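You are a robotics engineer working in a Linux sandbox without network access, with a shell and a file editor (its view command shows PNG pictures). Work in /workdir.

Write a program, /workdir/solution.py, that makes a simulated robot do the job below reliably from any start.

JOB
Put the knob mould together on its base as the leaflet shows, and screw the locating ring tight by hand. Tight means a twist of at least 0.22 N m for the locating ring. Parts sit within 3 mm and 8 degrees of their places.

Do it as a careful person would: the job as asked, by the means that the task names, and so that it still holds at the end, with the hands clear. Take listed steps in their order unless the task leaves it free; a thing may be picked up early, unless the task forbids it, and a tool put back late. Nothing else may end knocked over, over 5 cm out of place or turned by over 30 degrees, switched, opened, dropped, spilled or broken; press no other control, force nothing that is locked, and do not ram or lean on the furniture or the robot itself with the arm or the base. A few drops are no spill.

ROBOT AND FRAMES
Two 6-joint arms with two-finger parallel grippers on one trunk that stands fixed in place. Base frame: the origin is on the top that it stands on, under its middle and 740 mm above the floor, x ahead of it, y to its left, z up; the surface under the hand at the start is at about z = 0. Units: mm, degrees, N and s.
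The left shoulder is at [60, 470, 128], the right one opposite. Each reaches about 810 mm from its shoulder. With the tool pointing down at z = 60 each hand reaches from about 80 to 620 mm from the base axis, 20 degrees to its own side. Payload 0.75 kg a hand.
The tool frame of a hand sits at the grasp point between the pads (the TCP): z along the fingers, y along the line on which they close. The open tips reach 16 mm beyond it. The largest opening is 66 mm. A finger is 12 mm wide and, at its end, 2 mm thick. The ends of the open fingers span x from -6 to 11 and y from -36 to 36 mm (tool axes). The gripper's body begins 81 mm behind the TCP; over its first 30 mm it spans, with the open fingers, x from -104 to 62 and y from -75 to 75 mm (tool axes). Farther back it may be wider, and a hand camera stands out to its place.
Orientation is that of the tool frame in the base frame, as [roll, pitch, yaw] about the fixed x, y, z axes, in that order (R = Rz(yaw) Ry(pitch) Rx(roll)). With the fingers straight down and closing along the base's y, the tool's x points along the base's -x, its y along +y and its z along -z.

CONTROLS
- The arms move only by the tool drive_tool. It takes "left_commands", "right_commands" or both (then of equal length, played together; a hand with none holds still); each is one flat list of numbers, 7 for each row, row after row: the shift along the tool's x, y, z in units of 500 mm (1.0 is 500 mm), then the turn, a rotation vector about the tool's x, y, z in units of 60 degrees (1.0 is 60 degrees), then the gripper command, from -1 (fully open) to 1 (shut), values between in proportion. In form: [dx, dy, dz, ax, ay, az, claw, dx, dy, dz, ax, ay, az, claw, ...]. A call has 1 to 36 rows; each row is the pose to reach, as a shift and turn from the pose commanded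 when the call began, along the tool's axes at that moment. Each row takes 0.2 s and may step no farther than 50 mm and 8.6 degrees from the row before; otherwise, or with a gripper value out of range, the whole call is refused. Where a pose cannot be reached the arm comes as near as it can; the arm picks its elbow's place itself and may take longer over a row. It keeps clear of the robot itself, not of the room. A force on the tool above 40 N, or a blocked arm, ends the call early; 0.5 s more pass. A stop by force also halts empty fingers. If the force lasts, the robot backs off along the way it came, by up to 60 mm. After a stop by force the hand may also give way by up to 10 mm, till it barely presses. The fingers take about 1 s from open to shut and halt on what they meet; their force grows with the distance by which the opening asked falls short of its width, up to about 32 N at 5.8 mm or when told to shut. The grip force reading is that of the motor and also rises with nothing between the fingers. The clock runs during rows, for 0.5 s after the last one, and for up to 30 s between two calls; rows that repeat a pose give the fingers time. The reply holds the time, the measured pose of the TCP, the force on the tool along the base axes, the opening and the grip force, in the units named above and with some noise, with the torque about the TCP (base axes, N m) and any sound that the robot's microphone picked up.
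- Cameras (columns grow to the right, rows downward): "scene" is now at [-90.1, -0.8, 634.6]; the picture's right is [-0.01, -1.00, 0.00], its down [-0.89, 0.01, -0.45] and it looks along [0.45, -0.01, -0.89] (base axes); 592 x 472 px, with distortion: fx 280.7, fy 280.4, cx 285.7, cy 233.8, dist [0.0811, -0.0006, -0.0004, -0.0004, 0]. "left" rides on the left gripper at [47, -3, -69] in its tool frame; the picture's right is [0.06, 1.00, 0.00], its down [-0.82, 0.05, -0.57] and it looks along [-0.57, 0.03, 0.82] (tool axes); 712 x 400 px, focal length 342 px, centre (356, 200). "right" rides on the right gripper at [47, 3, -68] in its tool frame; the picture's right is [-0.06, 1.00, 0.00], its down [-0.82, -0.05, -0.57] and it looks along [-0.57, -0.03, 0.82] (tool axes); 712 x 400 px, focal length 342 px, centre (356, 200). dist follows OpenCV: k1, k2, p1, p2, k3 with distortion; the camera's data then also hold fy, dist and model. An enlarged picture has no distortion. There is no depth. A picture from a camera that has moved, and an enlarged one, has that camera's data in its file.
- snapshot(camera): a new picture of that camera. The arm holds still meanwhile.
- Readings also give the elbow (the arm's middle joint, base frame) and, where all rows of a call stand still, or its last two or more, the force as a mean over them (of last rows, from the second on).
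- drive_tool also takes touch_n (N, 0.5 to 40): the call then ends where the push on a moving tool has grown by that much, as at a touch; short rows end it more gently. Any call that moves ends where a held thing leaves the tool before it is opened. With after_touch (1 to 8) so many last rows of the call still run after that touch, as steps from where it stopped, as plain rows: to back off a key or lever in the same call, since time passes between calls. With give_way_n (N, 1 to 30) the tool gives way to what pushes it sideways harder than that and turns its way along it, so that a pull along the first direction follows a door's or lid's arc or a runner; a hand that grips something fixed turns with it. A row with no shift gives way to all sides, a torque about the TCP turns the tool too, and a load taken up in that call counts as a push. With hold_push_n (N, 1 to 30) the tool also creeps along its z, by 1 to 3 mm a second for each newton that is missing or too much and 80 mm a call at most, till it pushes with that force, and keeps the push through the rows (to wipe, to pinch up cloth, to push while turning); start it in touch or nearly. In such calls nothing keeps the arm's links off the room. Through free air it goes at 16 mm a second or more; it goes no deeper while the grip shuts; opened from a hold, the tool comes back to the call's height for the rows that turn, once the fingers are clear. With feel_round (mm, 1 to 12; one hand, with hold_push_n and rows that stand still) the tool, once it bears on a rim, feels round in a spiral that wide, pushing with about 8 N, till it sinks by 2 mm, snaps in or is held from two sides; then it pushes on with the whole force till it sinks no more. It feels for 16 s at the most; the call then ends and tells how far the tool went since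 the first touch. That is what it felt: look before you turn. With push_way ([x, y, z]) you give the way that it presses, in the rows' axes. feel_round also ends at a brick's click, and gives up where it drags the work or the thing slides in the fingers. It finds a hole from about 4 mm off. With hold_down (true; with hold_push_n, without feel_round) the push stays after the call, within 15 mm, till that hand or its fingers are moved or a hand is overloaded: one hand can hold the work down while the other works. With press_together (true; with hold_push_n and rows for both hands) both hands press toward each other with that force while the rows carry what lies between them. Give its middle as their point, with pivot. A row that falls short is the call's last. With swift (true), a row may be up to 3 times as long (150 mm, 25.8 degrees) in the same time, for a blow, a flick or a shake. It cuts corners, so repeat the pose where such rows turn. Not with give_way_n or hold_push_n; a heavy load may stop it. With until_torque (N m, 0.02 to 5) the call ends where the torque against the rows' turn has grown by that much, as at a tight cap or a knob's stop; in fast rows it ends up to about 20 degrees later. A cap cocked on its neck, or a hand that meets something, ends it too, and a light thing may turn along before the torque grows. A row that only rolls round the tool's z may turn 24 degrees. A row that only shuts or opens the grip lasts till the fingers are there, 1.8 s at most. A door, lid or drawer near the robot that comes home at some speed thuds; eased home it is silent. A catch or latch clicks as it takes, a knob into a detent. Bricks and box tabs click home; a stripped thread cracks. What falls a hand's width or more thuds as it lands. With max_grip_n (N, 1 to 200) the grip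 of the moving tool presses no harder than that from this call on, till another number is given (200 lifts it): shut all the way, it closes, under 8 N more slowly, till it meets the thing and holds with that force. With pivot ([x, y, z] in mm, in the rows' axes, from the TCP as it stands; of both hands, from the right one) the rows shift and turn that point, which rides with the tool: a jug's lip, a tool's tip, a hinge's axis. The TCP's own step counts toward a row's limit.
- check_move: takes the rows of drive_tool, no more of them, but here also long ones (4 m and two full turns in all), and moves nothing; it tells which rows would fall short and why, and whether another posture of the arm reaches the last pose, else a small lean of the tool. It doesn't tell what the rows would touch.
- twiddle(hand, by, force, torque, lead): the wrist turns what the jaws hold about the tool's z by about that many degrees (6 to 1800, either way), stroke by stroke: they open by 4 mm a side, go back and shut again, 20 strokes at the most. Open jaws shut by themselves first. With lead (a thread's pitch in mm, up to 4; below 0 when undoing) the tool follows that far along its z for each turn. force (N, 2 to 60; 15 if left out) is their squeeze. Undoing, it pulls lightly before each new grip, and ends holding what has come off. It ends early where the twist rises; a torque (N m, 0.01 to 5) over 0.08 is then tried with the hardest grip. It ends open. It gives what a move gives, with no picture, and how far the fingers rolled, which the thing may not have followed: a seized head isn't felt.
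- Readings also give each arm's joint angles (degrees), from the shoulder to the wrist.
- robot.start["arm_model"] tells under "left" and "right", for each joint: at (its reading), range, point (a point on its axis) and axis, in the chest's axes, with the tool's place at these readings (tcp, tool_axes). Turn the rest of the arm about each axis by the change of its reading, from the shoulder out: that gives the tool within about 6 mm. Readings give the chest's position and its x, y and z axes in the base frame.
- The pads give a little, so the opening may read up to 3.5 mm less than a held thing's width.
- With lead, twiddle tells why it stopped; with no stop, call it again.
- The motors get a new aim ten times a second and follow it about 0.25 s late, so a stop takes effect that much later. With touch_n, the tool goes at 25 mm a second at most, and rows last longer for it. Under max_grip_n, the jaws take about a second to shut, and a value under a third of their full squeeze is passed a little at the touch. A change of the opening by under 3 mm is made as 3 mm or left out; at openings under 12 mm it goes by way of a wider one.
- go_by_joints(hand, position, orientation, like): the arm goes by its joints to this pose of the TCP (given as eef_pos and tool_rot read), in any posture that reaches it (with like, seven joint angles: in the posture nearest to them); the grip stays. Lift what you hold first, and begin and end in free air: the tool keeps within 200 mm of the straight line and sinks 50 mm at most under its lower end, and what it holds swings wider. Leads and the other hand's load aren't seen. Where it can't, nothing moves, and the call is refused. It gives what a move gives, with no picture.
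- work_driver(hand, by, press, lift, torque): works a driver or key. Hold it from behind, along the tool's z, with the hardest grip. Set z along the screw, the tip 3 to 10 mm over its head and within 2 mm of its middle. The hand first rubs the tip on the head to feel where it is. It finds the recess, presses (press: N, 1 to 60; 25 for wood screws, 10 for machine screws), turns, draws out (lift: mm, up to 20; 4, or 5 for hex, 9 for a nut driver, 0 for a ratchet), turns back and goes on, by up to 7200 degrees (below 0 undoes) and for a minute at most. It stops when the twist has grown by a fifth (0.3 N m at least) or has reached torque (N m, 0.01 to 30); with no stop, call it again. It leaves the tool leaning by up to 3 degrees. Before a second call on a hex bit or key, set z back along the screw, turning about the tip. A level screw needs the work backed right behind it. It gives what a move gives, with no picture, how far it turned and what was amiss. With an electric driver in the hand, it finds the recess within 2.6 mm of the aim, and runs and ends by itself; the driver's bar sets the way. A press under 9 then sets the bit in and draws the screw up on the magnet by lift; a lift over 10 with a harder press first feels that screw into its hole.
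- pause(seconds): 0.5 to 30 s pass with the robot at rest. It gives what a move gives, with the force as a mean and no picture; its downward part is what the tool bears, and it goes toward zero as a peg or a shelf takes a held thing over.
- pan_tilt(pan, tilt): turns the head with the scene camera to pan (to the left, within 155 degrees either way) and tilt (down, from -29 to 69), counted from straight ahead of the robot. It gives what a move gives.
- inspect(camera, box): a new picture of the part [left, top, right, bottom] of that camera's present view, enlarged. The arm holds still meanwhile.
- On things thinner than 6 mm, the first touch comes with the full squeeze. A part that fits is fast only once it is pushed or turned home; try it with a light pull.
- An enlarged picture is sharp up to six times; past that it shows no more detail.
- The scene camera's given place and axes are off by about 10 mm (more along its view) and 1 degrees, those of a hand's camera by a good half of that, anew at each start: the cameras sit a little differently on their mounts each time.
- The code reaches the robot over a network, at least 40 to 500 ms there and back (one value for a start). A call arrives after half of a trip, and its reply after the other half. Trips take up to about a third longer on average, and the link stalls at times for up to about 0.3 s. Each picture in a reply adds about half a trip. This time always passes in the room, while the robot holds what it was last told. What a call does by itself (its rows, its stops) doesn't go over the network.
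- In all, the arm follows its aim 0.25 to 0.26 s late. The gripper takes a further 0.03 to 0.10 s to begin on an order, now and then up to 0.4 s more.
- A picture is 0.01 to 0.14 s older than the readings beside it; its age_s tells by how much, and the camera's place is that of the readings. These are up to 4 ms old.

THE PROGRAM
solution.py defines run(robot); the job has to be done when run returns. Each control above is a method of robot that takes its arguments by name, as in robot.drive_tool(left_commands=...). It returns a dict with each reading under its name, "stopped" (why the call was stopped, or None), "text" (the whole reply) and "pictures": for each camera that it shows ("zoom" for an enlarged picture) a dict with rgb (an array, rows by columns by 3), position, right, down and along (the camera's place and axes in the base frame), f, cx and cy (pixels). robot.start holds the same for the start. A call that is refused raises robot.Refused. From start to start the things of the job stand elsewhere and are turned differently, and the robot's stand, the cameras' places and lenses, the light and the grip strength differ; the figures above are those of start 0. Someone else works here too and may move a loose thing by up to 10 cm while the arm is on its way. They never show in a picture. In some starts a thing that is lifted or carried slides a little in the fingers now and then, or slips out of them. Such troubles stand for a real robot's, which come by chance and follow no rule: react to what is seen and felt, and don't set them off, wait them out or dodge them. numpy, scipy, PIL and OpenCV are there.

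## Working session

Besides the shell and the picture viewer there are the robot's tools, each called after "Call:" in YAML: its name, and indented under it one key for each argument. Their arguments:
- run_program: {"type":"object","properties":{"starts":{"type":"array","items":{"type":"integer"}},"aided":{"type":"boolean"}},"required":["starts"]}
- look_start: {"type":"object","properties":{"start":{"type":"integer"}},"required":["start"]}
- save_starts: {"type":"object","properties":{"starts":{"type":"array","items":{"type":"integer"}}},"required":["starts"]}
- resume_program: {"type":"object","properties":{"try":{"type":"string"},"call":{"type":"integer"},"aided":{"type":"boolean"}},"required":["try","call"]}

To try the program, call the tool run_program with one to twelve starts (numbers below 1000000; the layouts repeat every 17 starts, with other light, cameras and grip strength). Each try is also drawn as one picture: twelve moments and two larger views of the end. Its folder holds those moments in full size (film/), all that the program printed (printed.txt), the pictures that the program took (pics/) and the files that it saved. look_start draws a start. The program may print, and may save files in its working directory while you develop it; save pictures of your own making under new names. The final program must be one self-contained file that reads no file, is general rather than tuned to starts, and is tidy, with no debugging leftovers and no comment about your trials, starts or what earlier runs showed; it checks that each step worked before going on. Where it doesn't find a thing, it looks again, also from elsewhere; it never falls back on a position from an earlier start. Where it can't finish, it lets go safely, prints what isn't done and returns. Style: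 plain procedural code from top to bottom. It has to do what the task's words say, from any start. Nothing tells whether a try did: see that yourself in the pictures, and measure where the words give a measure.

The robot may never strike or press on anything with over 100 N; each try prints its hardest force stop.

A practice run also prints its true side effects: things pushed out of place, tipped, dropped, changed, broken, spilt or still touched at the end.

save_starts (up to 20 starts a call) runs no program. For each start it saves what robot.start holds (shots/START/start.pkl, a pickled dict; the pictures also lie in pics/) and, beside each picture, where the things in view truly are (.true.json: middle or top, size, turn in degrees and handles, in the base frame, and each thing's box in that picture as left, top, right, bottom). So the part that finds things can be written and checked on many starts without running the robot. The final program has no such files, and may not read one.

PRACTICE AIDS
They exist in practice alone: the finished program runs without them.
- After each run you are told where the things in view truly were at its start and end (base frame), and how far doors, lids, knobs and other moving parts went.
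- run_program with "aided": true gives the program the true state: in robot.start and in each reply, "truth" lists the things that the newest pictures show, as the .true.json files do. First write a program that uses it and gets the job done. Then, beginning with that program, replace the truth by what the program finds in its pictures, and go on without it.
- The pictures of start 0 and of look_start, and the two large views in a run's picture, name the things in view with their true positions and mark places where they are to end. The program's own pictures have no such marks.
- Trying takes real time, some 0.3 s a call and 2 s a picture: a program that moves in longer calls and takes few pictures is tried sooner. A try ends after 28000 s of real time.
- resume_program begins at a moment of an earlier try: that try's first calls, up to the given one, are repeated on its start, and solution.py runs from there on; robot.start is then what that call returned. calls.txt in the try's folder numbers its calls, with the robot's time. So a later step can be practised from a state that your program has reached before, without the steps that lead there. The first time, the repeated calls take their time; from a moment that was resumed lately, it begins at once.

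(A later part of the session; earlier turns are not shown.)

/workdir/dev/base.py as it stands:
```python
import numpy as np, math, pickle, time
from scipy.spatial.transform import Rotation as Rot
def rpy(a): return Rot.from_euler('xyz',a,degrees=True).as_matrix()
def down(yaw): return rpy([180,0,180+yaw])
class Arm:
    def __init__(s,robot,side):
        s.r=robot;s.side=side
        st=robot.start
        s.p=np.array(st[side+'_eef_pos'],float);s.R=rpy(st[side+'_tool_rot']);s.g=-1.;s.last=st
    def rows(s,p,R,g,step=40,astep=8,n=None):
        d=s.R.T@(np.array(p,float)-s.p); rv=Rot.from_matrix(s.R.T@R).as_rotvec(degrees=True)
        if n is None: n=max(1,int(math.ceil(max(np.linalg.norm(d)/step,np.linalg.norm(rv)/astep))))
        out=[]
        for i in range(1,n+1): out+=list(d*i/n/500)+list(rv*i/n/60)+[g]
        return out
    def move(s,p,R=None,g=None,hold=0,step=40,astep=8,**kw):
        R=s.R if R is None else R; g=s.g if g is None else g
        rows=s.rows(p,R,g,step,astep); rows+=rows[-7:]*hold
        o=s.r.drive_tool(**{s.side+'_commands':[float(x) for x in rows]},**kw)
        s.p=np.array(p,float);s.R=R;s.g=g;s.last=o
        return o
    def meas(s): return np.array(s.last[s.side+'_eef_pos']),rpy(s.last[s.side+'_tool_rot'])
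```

Call:
run_program:
  starts: [0]

```text
start 0: the program ran to its end; ended at 7 s after 11 calls; force stops 0; side effects: none; picture: runs/002_start0/film.png
truly, at the start (base frame, mm): ejector plate middle [193.0, 216.0, 7.0], turned 9.0 degrees; core plate middle [106.0, 329.0, 9.0], turned -161.0 degrees; cavity plate middle [382.0, 236.0, 14.0], turned -90.0 degrees; ejector pin middle [305.0, -155.0, 34.0], turned -90.0 degrees; guide pillar middle [305.0, -305.0, 37.0], turned -90.0 degrees; return spring middle [385.0, -171.0, 10.0], turned 83.0 degrees; core insert middle [233.0, 149.0, 10.0], turned -77.0 degrees; ejector pin middle [305.0, -205.0, 34.0], turned -90.0 degrees; guide pillar middle [305.0, -355.0, 37.0], turned -90.0 degrees; return spring middle [245.0, -460.0, 10.0], turned -128.0 degrees; core insert middle [323.0, -69.0, 10.0], turned -75.0 degrees; sprue bush middle [138.0, -226.0, 18.0], turned -146.0 degrees; locating ring middle [384.0, -82.0, 10.0], turned -32.0 degrees; mould base middle [240.0, 10.0, 24.0], turned -90.0 degrees; mould leaflet middle [553.0, -38.0, 133.0], turned -98.0 degrees
truly, at the end (base frame, mm): ejector plate middle [193.0, 216.0, 7.0], turned 9.0 degrees; core plate middle [106.0, 329.0, 9.0], turned -161.0 degrees; cavity plate middle [382.0, 236.0, 14.0], turned -90.0 degrees; ejector pin middle [305.0, -155.0, 34.0], turned -90.0 degrees; guide pillar middle [305.0, -305.0, 37.0], turned -90.0 degrees; return spring middle [385.0, -171.0, 10.0], turned 83.0 degrees; core insert middle [233.0, 149.0, 10.0], turned -77.0 degrees; ejector pin middle [305.0, -205.0, 34.0], turned -90.0 degrees; guide pillar middle [305.0, -355.0, 37.0], turned -90.0 degrees; return spring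 middle [245.0, -460.0, 10.0], turned -128.0 degrees; core insert middle [323.0, -69.0, 10.0], turned -75.0 degrees; sprue bush middle [138.0, -226.0, 18.0], turned -146.0 degrees; locating ring middle [384.0, -82.0, 10.0], turned -32.0 degrees; mould base middle [240.0, 10.0, 24.0], turned -90.0 degrees; mould leaflet middle [553.0, -38.0, 133.0], turned -98.0 degrees
clock: 2.1
left_eef_pos: [304.7, 297.8, 298.2]
left_tool_rot: [-179.6, -0.3, -179.8]
left_ft_force: [5.6, -5.1, 4.4]
left_ft_torque: [-0.03, -0.19, 0.02]
left_width: 66.0
left_gripper_force: 0.0
left_joint angles: [34.8, -10.1, 0.0, 87.8, 0.5, 102.3, 35.1]
left_elbow: [65.0, 466.0, 434.2]
right_eef_pos: [280.9, -215.8, 306.7]
right_tool_rot: [-179.5, -0.4, -179.9]
right_ft_force: [-0.4, -0.8, -2.0]
right_ft_torque: [0.21, -0.11, -0.02]
right_width: 66.0
right_gripper_force: 0.0
right_joint angles: [49.0, -2.0, 0.0, 77.3, -0.1, 105.4, 48.9]
right_elbow: [91.9, -432.9, 430.1]
left joints allow a turn about the tool's z of: [210.0, -140.0]
chest position: [0.0, -0.3, 128.1]
chest axes: [[1.0, 0.0, 0.0], [0.0, 1.0, 0.0], [0.0, 0.0, 1.0]]
head pan, tilt: [-0.7, 63.1]
dict_keys(['stopped', 'text', 'clock', 'left_eef_pos', 'left_tool_rot', 'left_ft_force', 'left_ft_torque', 'left_width', 'left_gripper_force', 'left_joint angles', 'left_elbow', 'right_eef_pos', 'right_tool_rot', 'right_ft_force', 'right_ft_torque', 'right_width', 'right_gripper_force', 'right_joint angles', 'right_elbow', "left joints allow a turn about the tool's z of", 'chest position', 'chest axes', 'head pan, tilt', 'pictures']) dict_keys([])
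clock: 3.4
left_eef_pos: [304.8, 299.7, 297.7]
left_tool_rot: [-179.7, -0.4, -179.7]
left_ft_force: [5.9, -5.4, 3.5]
left_ft_torque: [-0.03, -0.22, 0.05]
left_width: 66.0
left_gripper_force: 0.1
left_joint angles: [34.5, -10.2, 0.0, 87.9, 0.5, 102.4, 34.9]
left_elbow: [65.0, 467.1, 433.9]
right_eef_pos: [303.0, -324.6, 296.9]
right_tool_rot: [-179.6, -1.1, -179.8]
right_ft_force: [7.6, 5.7, 7.5]
right_ft_torque: [-0.17, 0.22, -0.02]
right_width: 66.0
right_gripper_force: 0.0
right_joint angles: [30.8, -12.4, 0.0, 90.3, 0.2, 103.3, 30.5]
right_elbow: [54.9, -472.9, 434.1]
right joints allow a turn about the tool's z of: [140.0, -200.0]
chest position: [0.0, -0.3, 128.1]
chest axes: [[1.0, 0.0, 0.0], [0.0, 1.0, 0.0], [0.0, 0.0, 1.0]]
head pan, tilt: [-0.7, 63.1]
3.00 times; it has an f, cx and cy of its own
dict_keys(['zoom'])
{'position': array([-90.1,  -0.8, 634.6]), 'right': array([-0.0119, -0.9999,  0.    ]), 'down': array([-0.8915,  0.0106, -0.4529]), 'along': array([ 0.4529, -0.0054, -0.8915]), 'f': 1136.5, 'cx': -37.7, 'cy': 403.9, 'age_s': 0.098} (476, 592, 3)
```

```bash
cd /workdir; ls -R runs/002_start0; cat runs/002_start0/calls.txt; python3 - <<'E'
from PIL import Image
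import glob
f=sorted(glob.glob('/workdir/runs/002_start0/pics/*zoom*.png'))
ims=[Image.open(x) for x in f];print([i.size for i in ims])
W=Image.new('RGB',(1300,1000))
for i,im in enumerate(ims[1:5]): W.paste(im,((i%2)*640,(i//2)*490))
W.save('/tmp/a.png')
W=Image.new('RGB',(1300,1000))
for i,im in enumerate(ims[5:9]): W.paste(im,((i%2)*640,(i//2)*490))
W.save('/tmp/b.png')
E
```

```text
runs/002_start0:
calls.txt
film
film.png
pics
printed.txt
solution.py

runs/002_start0/film:
00_0s.png
01_0s.png
02_0s.png
03_5s.png
04_5s.png
05_5s.png
06_5s.png
07_5s.png
08_5s.png
09_7s.png
10_7s.png
11_7s.png

runs/002_start0/pics:
000_left.json
000_left.png
000_right.json
000_right.png
000_scene.json
000_scene.png
003_zoom.json
003_zoom.png
004_zoom.json
004_zoom.png
005_zoom.json
005_zoom.png
006_zoom.json
006_zoom.png
007_zoom.json
007_zoom.png
009_zoom.json
009_zoom.png
010_zoom.json
010_zoom.png
011_zoom.json
011_zoom.png
012_zoom.json
012_zoom.png
1 2.1 s drive_tool
2 3.4 s drive_tool
3 3.7 s inspect
4 4.1 s inspect
5 4.5 s inspect
6 4.9 s inspect
7 5.3 s inspect
8 5.8 s inspect
9 6.2 s inspect
10 6.6 s inspect
11 7.0 s inspect
[(592, 476), (592, 476), (592, 476), (592, 476), (592, 476), (592, 476), (592, 476), (592, 476), (592, 476)]
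```

View /tmp/a.png

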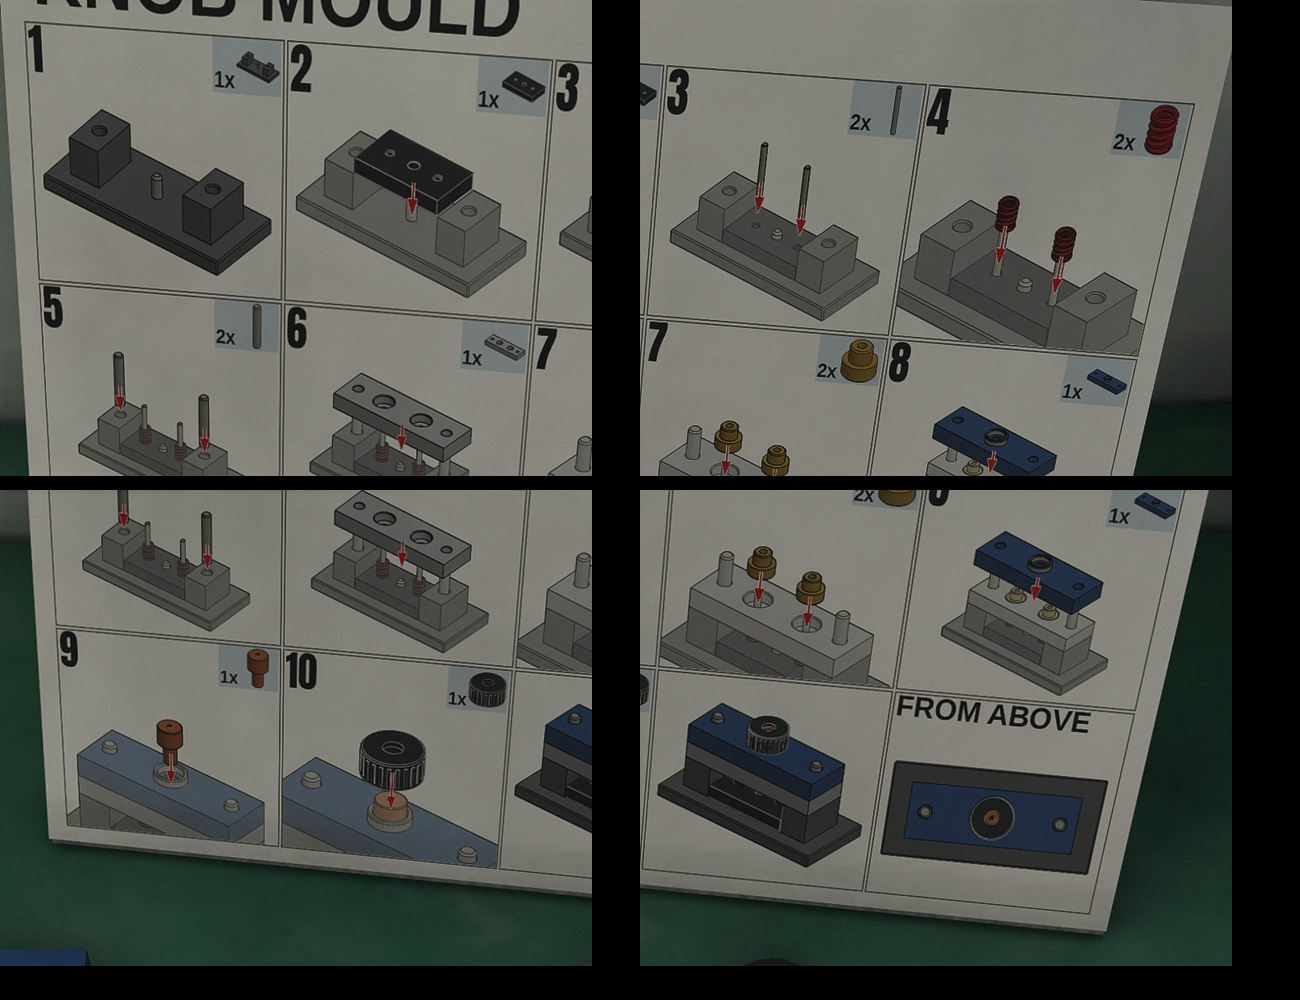

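View /tmp/b.png

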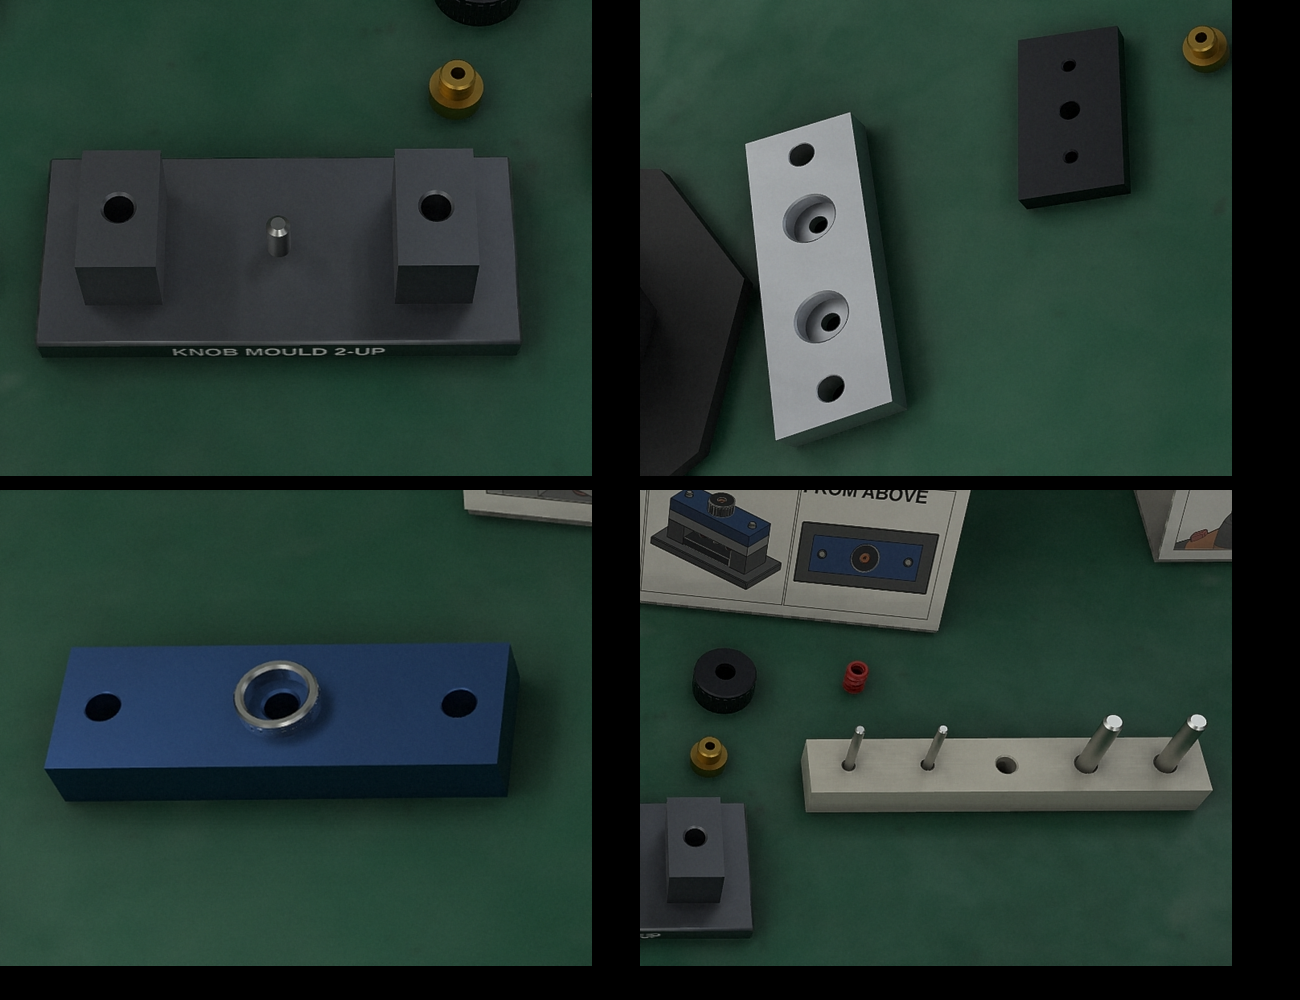

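```bash
cd /workdir; cat >> dev/base.py <<'E'
def orient(az,pitch):
    """tool whose camera looks toward azimuth az; fingers lean by pitch toward az"""
    return rpy([0,0,az])@rpy([0,-pitch,0])@down(0)
LOG=[]
def keep(tag,o,**kw):
    d={k:v for k,v in o.items() if k not in('text','pictures')}
    d['pictures']={c:{k:v for k,v in p.items()} for c,p in o.get('pictures',{}).items()}
    d['tag']=tag; d.update(kw); LOG.append(d)
def dump(): pickle.dump(LOG,open('log.pkl','wb'))
E
cat dev/base.py > solution.py; cat >> solution.py <<'E'
def run(robot):
    L=Arm(robot,'left');R=Arm(robot,'right')
    keep('start',robot.start)
    def shot(A,tag,box=None):
        o=robot.pause(seconds=1.5)
        s=robot.snapshot(camera=A.side)
        if tag=='b0': print(s['text'],s.keys())
        o['pictures']=s['pictures']
        if box: o['pictures']['zoom']=robot.inspect(camera=A.side,box=box)['pictures']['zoom']
        keep(tag,o,side=A.side,cp=A.p.copy(),cR=A.R.copy())
        print(tag,np.round(A.p-o[A.side+'_eef_pos'],1),o[A.side+'_tool_rot'],o[A.side+'_joint angles'])
    def view(A,tgt,az,pitch,dist):
        Rm=orient(az,pitch); p=np.array(tgt)-Rm@np.array([-0.57,0,0.82])*dist
        A.move(p,Rm)
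    R.move([250,-350,250],down(0))
    B=[240,10,25]
    for i,(az,pi,d) in enumerate([(0,0,130),(0,-20,110),(-45,0,130),(-90,0,130),(-90,25,170),(-60,20,160),(-120,0,130),(-60,-25,120),(30,0,130),(0,20,160)]):
        view(L,B,az,pi,d); shot(L,'b%d'%i,[178,100,534,300])
        if i in(0,3): keep('scene',robot.inspect(camera='scene',box=[160,60,400,260]))
    for nm,t in [('ej',[193,216,10]),('core',[106,329,15]),('cav',[382,236,20]),('ins',[233,149,10])]:
        for i,(az,pi,d) in enumerate([(-45,-20,100),(0,10,110),(-90,10,110)]):
            view(L,t,az,pi,d); shot(L,nm+'%d'%i,[178,100,534,300] if nm!='ins' else [296,166,416,234])
    L.move([250,350,250],down(0))
    for i,(az,pi,d) in enumerate([(0,0,130),(45,0,130),(90,0,130),(70,30,170),(70,50,250),(110,10,140)]):
        view(R,B,az,pi,d); shot(R,'B%d'%i,[178,100,534,300])
    for nm,t in [('ring',[384,-82,10]),('spr',[385,-171,10]),('bush',[138,-226,18])]:
        for i,(az,pi,d) in enumerate([(45,-20,130),(60,25,200)]):
            view(R,t,az,pi,d); shot(R,nm+'%d'%i,[296,166,416,234])
    for i,(t,az,pi,d) in enumerate([([305,-255,30],0,0,170),([305,-180,30],45,15,150),([305,-330,30],20,15,150)]):
        view(R,t,az,pi,d); shot(R,'rack%d'%i,[178,100,534,300])
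    dump()
E
```

```text
(no output)
```

Call:
run_program:
  starts: [0]

```text
start 0: the program ran to its end; ended at 194 s after 152 calls; force stops 0; side effects: none; picture: runs/003_start0/film.png
truly, at the start (base frame, mm): ejector plate middle [193.0, 216.0, 7.0], turned 9.0 degrees; core plate middle [106.0, 329.0, 9.0], turned -161.0 degrees; cavity plate middle [382.0, 236.0, 14.0], turned -90.0 degrees; ejector pin middle [305.0, -155.0, 34.0], turned -90.0 degrees; guide pillar middle [305.0, -305.0, 37.0], turned -90.0 degrees; return spring middle [385.0, -171.0, 10.0], turned 83.0 degrees; core insert middle [233.0, 149.0, 10.0], turned -77.0 degrees; ejector pin middle [305.0, -205.0, 34.0], turned -90.0 degrees; guide pillar middle [305.0, -355.0, 37.0], turned -90.0 degrees; return spring middle [245.0, -460.0, 10.0], turned -128.0 degrees; core insert middle [323.0, -69.0, 10.0], turned -75.0 degrees; sprue bush middle [138.0, -226.0, 18.0], turned -146.0 degrees; locating ring middle [384.0, -82.0, 10.0], turned -32.0 degrees; mould base middle [240.0, 10.0, 24.0], turned -90.0 degrees; mould leaflet middle [553.0, -38.0, 133.0], turned -98.0 degrees
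truly, at the end (base frame, mm): ejector plate middle [193.0, 216.0, 7.0], turned 9.0 degrees; core plate middle [106.0, 329.0, 9.0], turned -161.0 degrees; cavity plate middle [382.0, 236.0, 14.0], turned -90.0 degrees; ejector pin middle [305.0, -155.0, 34.0], turned -90.0 degrees; guide pillar middle [305.0, -305.0, 37.0], turned -90.0 degrees; return spring middle [385.0, -171.0, 10.0], turned 83.0 degrees; core insert middle [233.0, 149.0, 10.0], turned -77.0 degrees; ejector pin middle [305.0, -205.0, 34.0], turned -90.0 degrees; guide pillar middle [305.0, -355.0, 37.0], turned -90.0 degrees; return spring middle [245.0, -460.0, 10.0], turned -128.0 degrees; core insert middle [323.0, -69.0, 10.0], turned -75.0 degrees; sprue bush middle [138.0, -226.0, 18.0], turned -146.0 degrees; locating ring middle [384.0, -82.0, 10.0], turned -32.0 degrees; mould base middle [240.0, 10.0, 24.0], turned -90.0 degrees; hot end leaflet middle [588.0, -610.0, 133.0], turned -90.0 degrees; mould leaflet middle [553.0, -38.0, 133.0], turned -98.0 degrees
 61.3, -0.3, 86.5, 106.6]
b9 [0.9 0.2 8.4] [178.8, 20.4, -179.9] [92.6, 24.0, 0.0, 81.9, -20.8, 77.2, 98.0]
ej0 [-2.1 -1.3  1.9] [180.0, -19.7, 134.8] [59.8, -0.1, 0.0, 116.9, 4.9, 82.3, 13.1]
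ej1 [-0.9 -0.9  0.1] [179.9, 10.4, -180.0] [85.4, -12.3, 0.0, 132.2, -12.0, 59.9, 91.4]
ej2 [ 0.1 -1.5 -1.6] [179.6, 10.7, 89.8] [46.4, -25.5, 0.0, 143.0, 8.7, 54.7, -48.3]
core0 [-1.8  0.4  1.7] [180.0, -19.2, 134.8] [65.9, -27.8, 0.0, 141.9, 6.7, 84.0, 18.8]
core1 [-35.  -10.1 -11. ] [177.4, -6.4, 154.7] [82.4, -36.9, 0.0, 146.7, 4.1, 75.9, 55.7]
core2 [ 42.2  67.  -10.6] [177.4, -6.3, 154.8] [82.5, -37.0, 0.0, 146.8, 4.1, 75.9, 55.8]
cav0 [298.9 -86.1  13.2] [177.4, -6.4, 155.3] [81.7, -37.1, 0.0, 146.9, 4.1, 75.9, 55.6]
cav1 [ 239.4 -104.6   -5.4] [177.3, -6.4, 155.3] [81.6, -37.1, 0.0, 146.9, 4.1, 76.0, 55.6]
cav2 [316.7 -27.4  -5.4] [177.3, -6.4, 155.3] [81.6, -37.1, 0.0, 146.9, 4.1, 76.0, 55.6]
ins0 [90.4 34.6 43.5] [164.9, -28.9, -153.8] [63.5, 15.2, 0.0, 109.3, 28.9, 74.8, 73.2]
ins1 [43.5 75.9 49.8] [163.5, 12.2, -117.9] [79.7, 29.3, 0.0, 87.5, 5.7, 82.9, 141.9]
ins2 [155.5  52.7  28.5] [176.3, -6.7, 155.7] [84.0, 2.2, 0.0, 121.9, 4.5, 62.6, 57.1]
B0 [ 0.4  0.9 -0.6] [180.0, 0.3, -180.0] [77.7, 27.7, 0.0, 68.8, -0.3, 83.4, 77.7]
B1 [ 0.3 -0.9 10.1] [-178.8, -1.4, -135.0] [73.6, 20.5, 0.0, 82.4, -0.4, 79.0, 28.6]
B2 [ 1.1 -1.4 10.7] [179.8, -1.4, -89.9] [66.4, 19.8, 0.0, 83.5, -0.4, 78.1, -23.6]
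B3 [-0.5 -0.1  4.1] [-179.7, 28.9, -109.7] [68.9, -8.8, 0.0, 132.3, 0.9, 27.7, -2.1]
B4 [-13.8 -33.6 -18. ] [-179.4, 41.7, -109.9] [68.5, -18.8, 0.0, 154.9, 12.1, 2.2, -13.3]
B5 [-16.4 -42.9   3.5] [175.1, 4.1, -70.9] [59.3, 28.4, 0.0, 70.2, 6.3, 82.7, -50.9]
ring0 [  8.6 -53.8   8.1] [177.7, -18.8, -116.5] [55.2, 57.7, 0.0, 17.1, -0.5, 124.1, -8.1]
ring1 [-30.2 -38.   19.2] [176.6, 25.0, -103.7] [36.4, 1.1, 0.0, 119.9, 26.7, 44.7, -57.5]
spr0 [-18.9 -52.6  11.3] [177.2, -19.4, -116.6] [46.9, 36.3, 0.0, 57.9, -2.9, 105.2, -16.4]
spr1 [-56.7 -43.4  21.2] [176.2, 25.7, -104.2] [20.3, -1.4, 0.0, 123.7, 30.9, 50.1, -75.0]
bush0 [-47.7  19.7   7.2] [177.9, -19.0, -116.8] [61.6, -9.2, 0.0, 120.4, 1.6, 87.8, -1.6]
bush1 [-89.4  17.6   7.7] [177.3, 22.5, -104.8] [0.6, -59.1, 0.0, 156.4, 22.7, 80.1, -78.6]
rack0 [-48.2 -19.9  19.6] [-179.3, -3.5, -163.6] [49.3, -5.7, 0.0, 111.8, 1.3, 77.2, 32.5]
rack1 [-47.1 -24.2  25.6] [177.8, 10.7, -119.2] [44.6, -8.7, 0.0, 125.7, 6.3, 53.5, -19.8]
rack2 [-79.9 -23.5  17.3] [179.3, 11.0, -143.4] [27.9, -22.7, 0.0, 136.8, 2.8, 55.3, -10.2]
```

```bash
cd /workdir; ls runs/*/ | tail
```

```text
solution.py

runs/003_start0/:
calls.txt
film
film.png
log.pkl
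pics
printed.txt
solution.py
```

```bash
cd /workdir; head -42 runs/003_start0/printed.txt; cat > dev/mont.py <<'E'
import cv2,numpy as np
def mont(ims,path,cols=2,labels=None,scale=1.0):
    h=max(i.shape[0] for i in ims);w=max(i.shape[1] for i in ims)
    rows=(len(ims)+cols-1)//cols
    W=np.zeros((rows*h,cols*w,3),np.uint8)
    for k,i in enumerate(ims):
        i=np.ascontiguousarray(i).copy()
        if labels: cv2.putText(i,str(labels[k]),(5,18),cv2.FONT_HERSHEY_SIMPLEX,0.55,(255,255,0),1,cv2.LINE_AA)
        W[k//cols*h:k//cols*h+i.shape[0],k%cols*w:k%cols*w+i.shape[1]]=i
    if scale!=1: W=cv2.resize(W,None,fx=scale,fy=scale,interpolation=cv2.INTER_AREA)
    cv2.imwrite(path,W[:,:,::-1])
E
python3 - <<'E'
import pickle,sys
sys.path.insert(0,'/workdir/dev')
from mont import mont
L=pickle.load(open('/workdir/runs/003_start0/log.pkl','rb'))
D={d['tag']:d for d in L}
t=['b0','b1','b3','b4','b5','B3']
mont([D[k]['pictures'][D[k]['side']]['rgb'] for k in t],'/tmp/a.png',2,t)
sc=[d for d in L if d['tag']=='scene']
mont([d['pictures']['zoom']['rgb'] for d in sc],'/tmp/b.png',2)
E
```

```text
taken dict_keys(['stopped', 'text', 'taken', 'pictures'])
b0 [-3.  -2.9 10.6] [178.6, 0.2, 179.8] [76.8, 24.7, 0.0, 75.9, -0.4, 80.7, 76.6]
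b1 [ 0.2 -2.3 -5.1] [-179.6, -19.2, -179.9] [64.5, 31.3, 0.0, 64.2, 17.5, 92.5, 64.2]
b2 [-1.6  0.6  6.8] [179.2, -0.7, 135.4] [72.6, 16.3, 0.0, 88.2, -0.4, 76.6, 28.1]
b3 [ 0.1 -0.6  6.2] [179.9, -0.8, 90.0] [65.2, 15.5, 0.0, 89.3, -0.5, 75.9, -24.7]
b4 [ 0.3 -0.6  3.2] [-179.7, 24.9, 90.0] [51.7, -5.9, 0.0, 124.6, 22.4, 43.7, -52.2]
b5 [ 0.9 -2.8 -2. ] [179.6, 20.9, 119.6] [74.7, -7.2, 0.0, 122.3, -7.8, 45.0, 18.9]
b6 [ 0.7 -1.8 -6.3] [179.3, 0.3, 59.9] [61.3, 18.6, 0.0, 82.1, -0.1, 78.5, -58.8]
b7 [-1.3 -1.9 -4.5] [179.7, -24.3, 120.1] [67.6, 45.6, 0.0, 37.9, 3.3, 120.6, 8.6]
b8 [-1.7 -1.4 11.4] [178.8, 0.7, -150.1] [76.8, 33.5, 0.0, 61.3, -0.3, 86.5, 106.6]
b9 [0.9 0.2 8.4] [178.8, 20.4, -179.9] [92.6, 24.0, 0.0, 81.9, -20.8, 77.2, 98.0]
ej0 [-2.1 -1.3  1.9] [180.0, -19.7, 134.8] [59.8, -0.1, 0.0, 116.9, 4.9, 82.3, 13.1]
ej1 [-0.9 -0.9  0.1] [179.9, 10.4, -180.0] [85.4, -12.3, 0.0, 132.2, -12.0, 59.9, 91.4]
ej2 [ 0.1 -1.5 -1.6] [179.6, 10.7, 89.8] [46.4, -25.5, 0.0, 143.0, 8.7, 54.7, -48.3]
core0 [-1.8  0.4  1.7] [180.0, -19.2, 134.8] [65.9, -27.8, 0.0, 141.9, 6.7, 84.0, 18.8]
core1 [-35.  -10.1 -11. ] [177.4, -6.4, 154.7] [82.4, -36.9, 0.0, 146.7, 4.1, 75.9, 55.7]
core2 [ 42.2  67.  -10.6] [177.4, -6.3, 154.8] [82.5, -37.0, 0.0, 146.8, 4.1, 75.9, 55.8]
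cav0 [298.9 -86.1  13.2] [177.4, -6.4, 155.3] [81.7, -37.1, 0.0, 146.9, 4.1, 75.9, 55.6]
cav1 [ 239.4 -104.6   -5.4] [177.3, -6.4, 155.3] [81.6, -37.1, 0.0, 146.9, 4.1, 76.0, 55.6]
cav2 [316.7 -27.4  -5.4] [177.3, -6.4, 155.3] [81.6, -37.1, 0.0, 146.9, 4.1, 76.0, 55.6]
ins0 [90.4 34.6 43.5] [164.9, -28.9, -153.8] [63.5, 15.2, 0.0, 109.3, 28.9, 74.8, 73.2]
ins1 [43.5 75.9 49.8] [163.5, 12.2, -117.9] [79.7, 29.3, 0.0, 87.5, 5.7, 82.9, 141.9]
ins2 [155.5  52.7  28.5] [176.3, -6.7, 155.7] [84.0, 2.2, 0.0, 121.9, 4.5, 62.6, 57.1]
B0 [ 0.4  0.9 -0.6] [180.0, 0.3, -180.0] [77.7, 27.7, 0.0, 68.8, -0.3, 83.4, 77.7]
B1 [ 0.3 -0.9 10.1] [-178.8, -1.4, -135.0] [73.6, 20.5, 0.0, 82.4, -0.4, 79.0, 28.6]
B2 [ 1.1 -1.4 10.7] [179.8, -1.4, -89.9] [66.4, 19.8, 0.0, 83.5, -0.4, 78.1, -23.6]
B3 [-0.5 -0.1  4.1] [-179.7, 28.9, -109.7] [68.9, -8.8, 0.0, 132.3, 0.9, 27.7, -2.1]
B4 [-13.8 -33.6 -18. ] [-179.4, 41.7, -109.9] [68.5, -18.8, 0.0, 154.9, 12.1, 2.2, -13.3]
B5 [-16.4 -42.9   3.5] [175.1, 4.1, -70.9] [59.3, 28.4, 0.0, 70.2, 6.3, 82.7, -50.9]
ring0 [  8.6 -53.8   8.1] [177.7, -18.8, -116.5] [55.2, 57.7, 0.0, 17.1, -0.5, 124.1, -8.1]
ring1 [-30.2 -38.   19.2] [176.6, 25.0, -103.7] [36.4, 1.1, 0.0, 119.9, 26.7, 44.7, -57.5]
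spr0 [-18.9 -52.6  11.3] [177.2, -19.4, -116.6] [46.9, 36.3, 0.0, 57.9, -2.9, 105.2, -16.4]
spr1 [-56.7 -43.4  21.2] [176.2, 25.7, -104.2] [20.3, -1.4, 0.0, 123.7, 30.9, 50.1, -75.0]
bush0 [-47.7  19.7   7.2] [177.9, -19.0, -116.8] [61.6, -9.2, 0.0, 120.4, 1.6, 87.8, -1.6]
bush1 [-89.4  17.6   7.7] [177.3, 22.5, -104.8] [0.6, -59.1, 0.0, 156.4, 22.7, 80.1, -78.6]
rack0 [-48.2 -19.9  19.6] [-179.3, -3.5, -163.6] [49.3, -5.7, 0.0, 111.8, 1.3, 77.2, 32.5]
rack1 [-47.1 -24.2  25.6] [177.8, 10.7, -119.2] [44.6, -8.7, 0.0, 125.7, 6.3, 53.5, -19.8]
rack2 [-79.9 -23.5  17.3] [179.3, 11.0, -143.4] [27.9, -22.7, 0.0, 136.8, 2.8, 55.3, -10.2]
```

View /tmp/a.png

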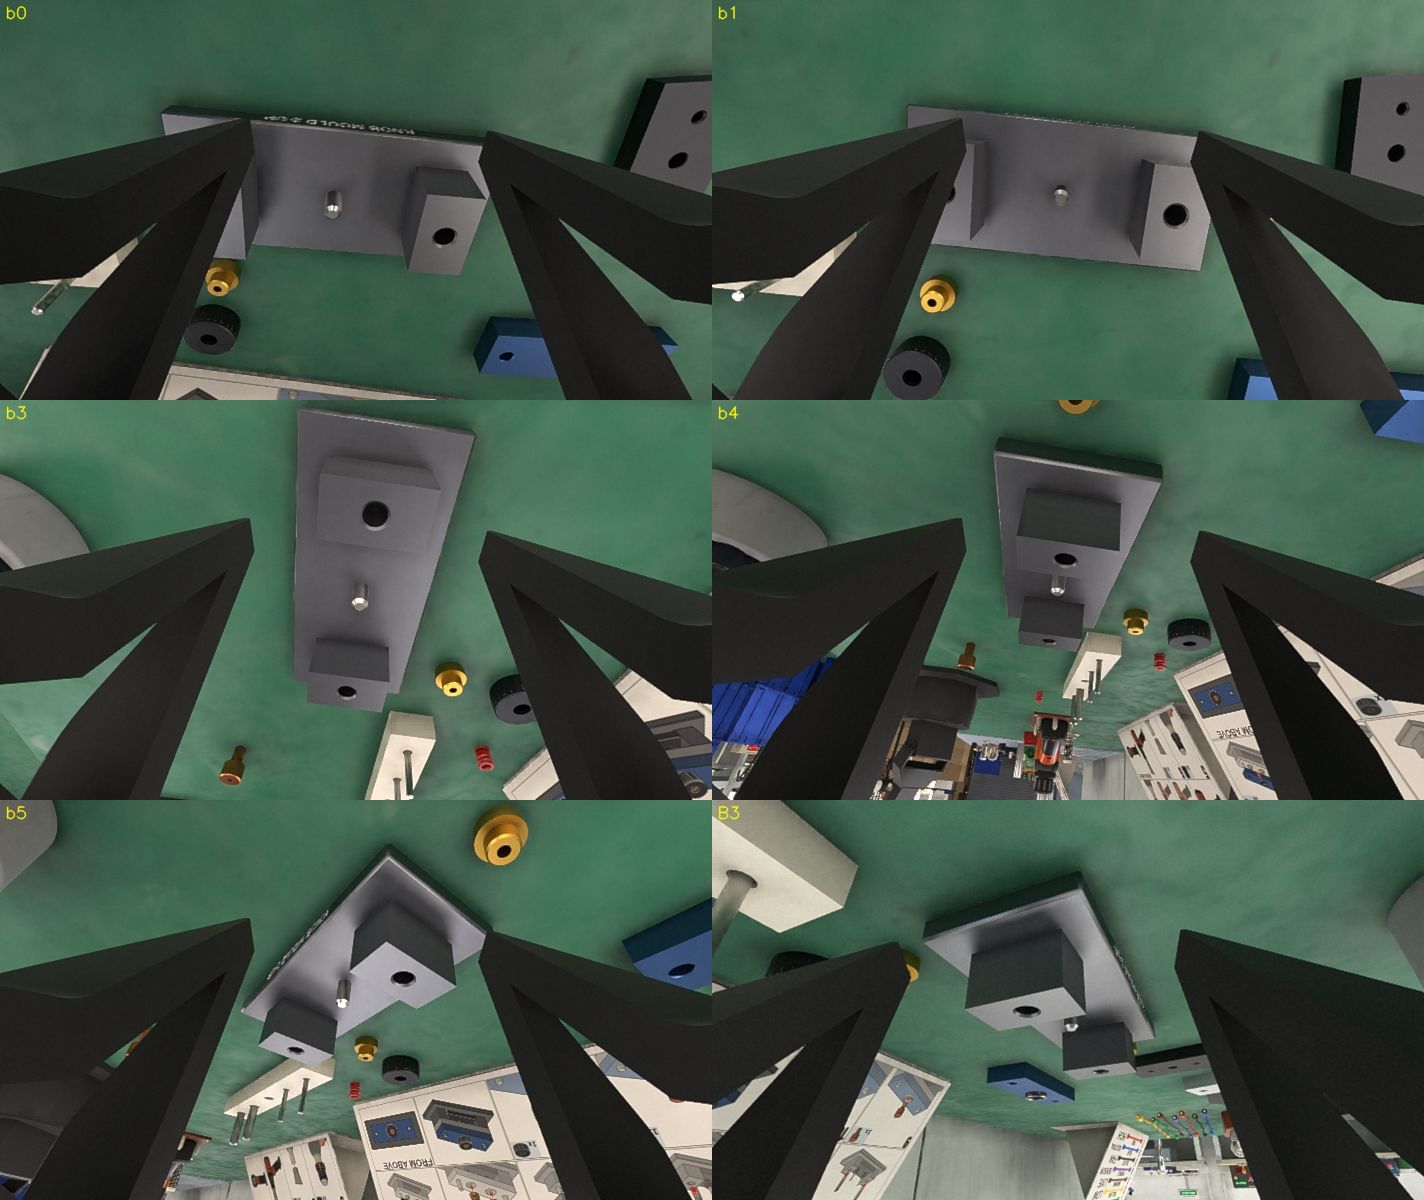

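View /tmp/b.png

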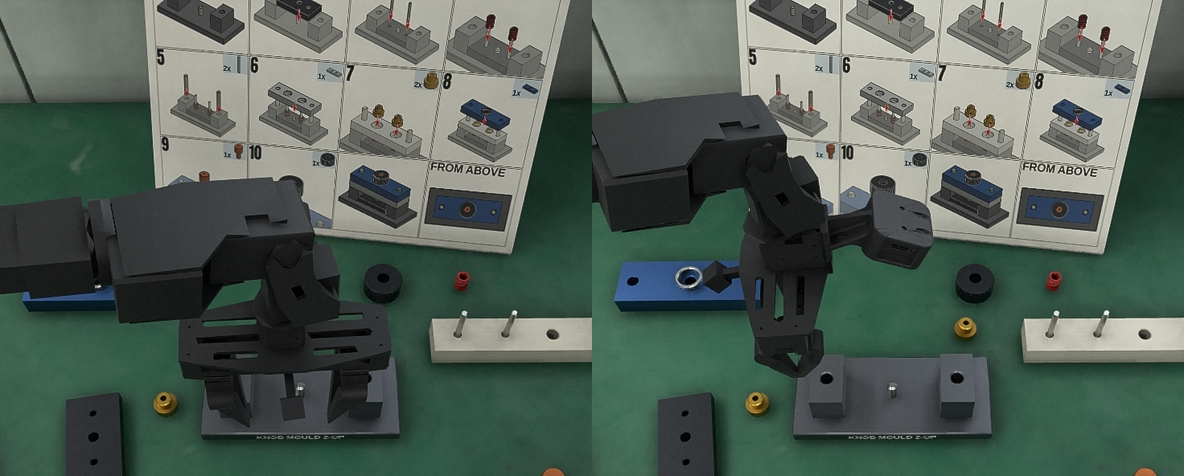

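```bash
cd /workdir; python3 - <<'E'
import pickle,sys
sys.path.insert(0,'/workdir/dev')
from mont import mont
L=pickle.load(open('/workdir/runs/003_start0/log.pkl','rb'))
D={d['tag']:d for d in L}
t=['b0','b5','ej1','core0','rack1','rack2']
mont([D[k]['pictures']['zoom']['rgb'] for k in t],'/tmp/a.png',2,t)
for k in t[:2]:print({a:b for a,b in D[k]['pictures']['zoom'].items() if a!='rgb'},D[k]['pictures']['zoom']['rgb'].shape,{a:b for a,b in D[k]['pictures']['left'].items() if a!='rgb'})
E
```

```text
{'position': array([121.2,   8.7, 189.1]), 'right': array([-0.0536,  0.9983,  0.0242]), 'down': array([0.8146, 0.0297, 0.5793]), 'along': array([ 0.5776,  0.0508, -0.8148]), 'f': 684.1, 'cx': 356.0, 'cy': 200.0, 'age_s': 0.116} (400, 712, 3) {'position': array([121.3,   8.7, 189.1]), 'right': array([-0.0536,  0.9983,  0.0243]), 'down': array([0.8146, 0.0297, 0.5793]), 'along': array([ 0.5776,  0.0509, -0.8148]), 'f': 342.1, 'cx': 356.0, 'cy': 200.0, 'age_s': 0.117}
{'position': array([136.9, 183.7, 166.2]), 'right': array([ 0.8397,  0.5428, -0.0132]), 'down': array([ 0.3128, -0.4637,  0.829 ]), 'along': array([ 0.4438, -0.7002, -0.5592]), 'f': 684.1, 'cx': 356.0, 'cy': 200.0, 'age_s': 0.095} (400, 712, 3) {'position': array([136.9, 183.8, 166.2]), 'right': array([ 0.8397,  0.5429, -0.0132]), 'down': array([ 0.3129, -0.4638,  0.8289]), 'along': array([ 0.4438, -0.7001, -0.5593]), 'f': 342.1, 'cx': 356.0, 'cy': 200.0, 'age_s': 0.095}
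```

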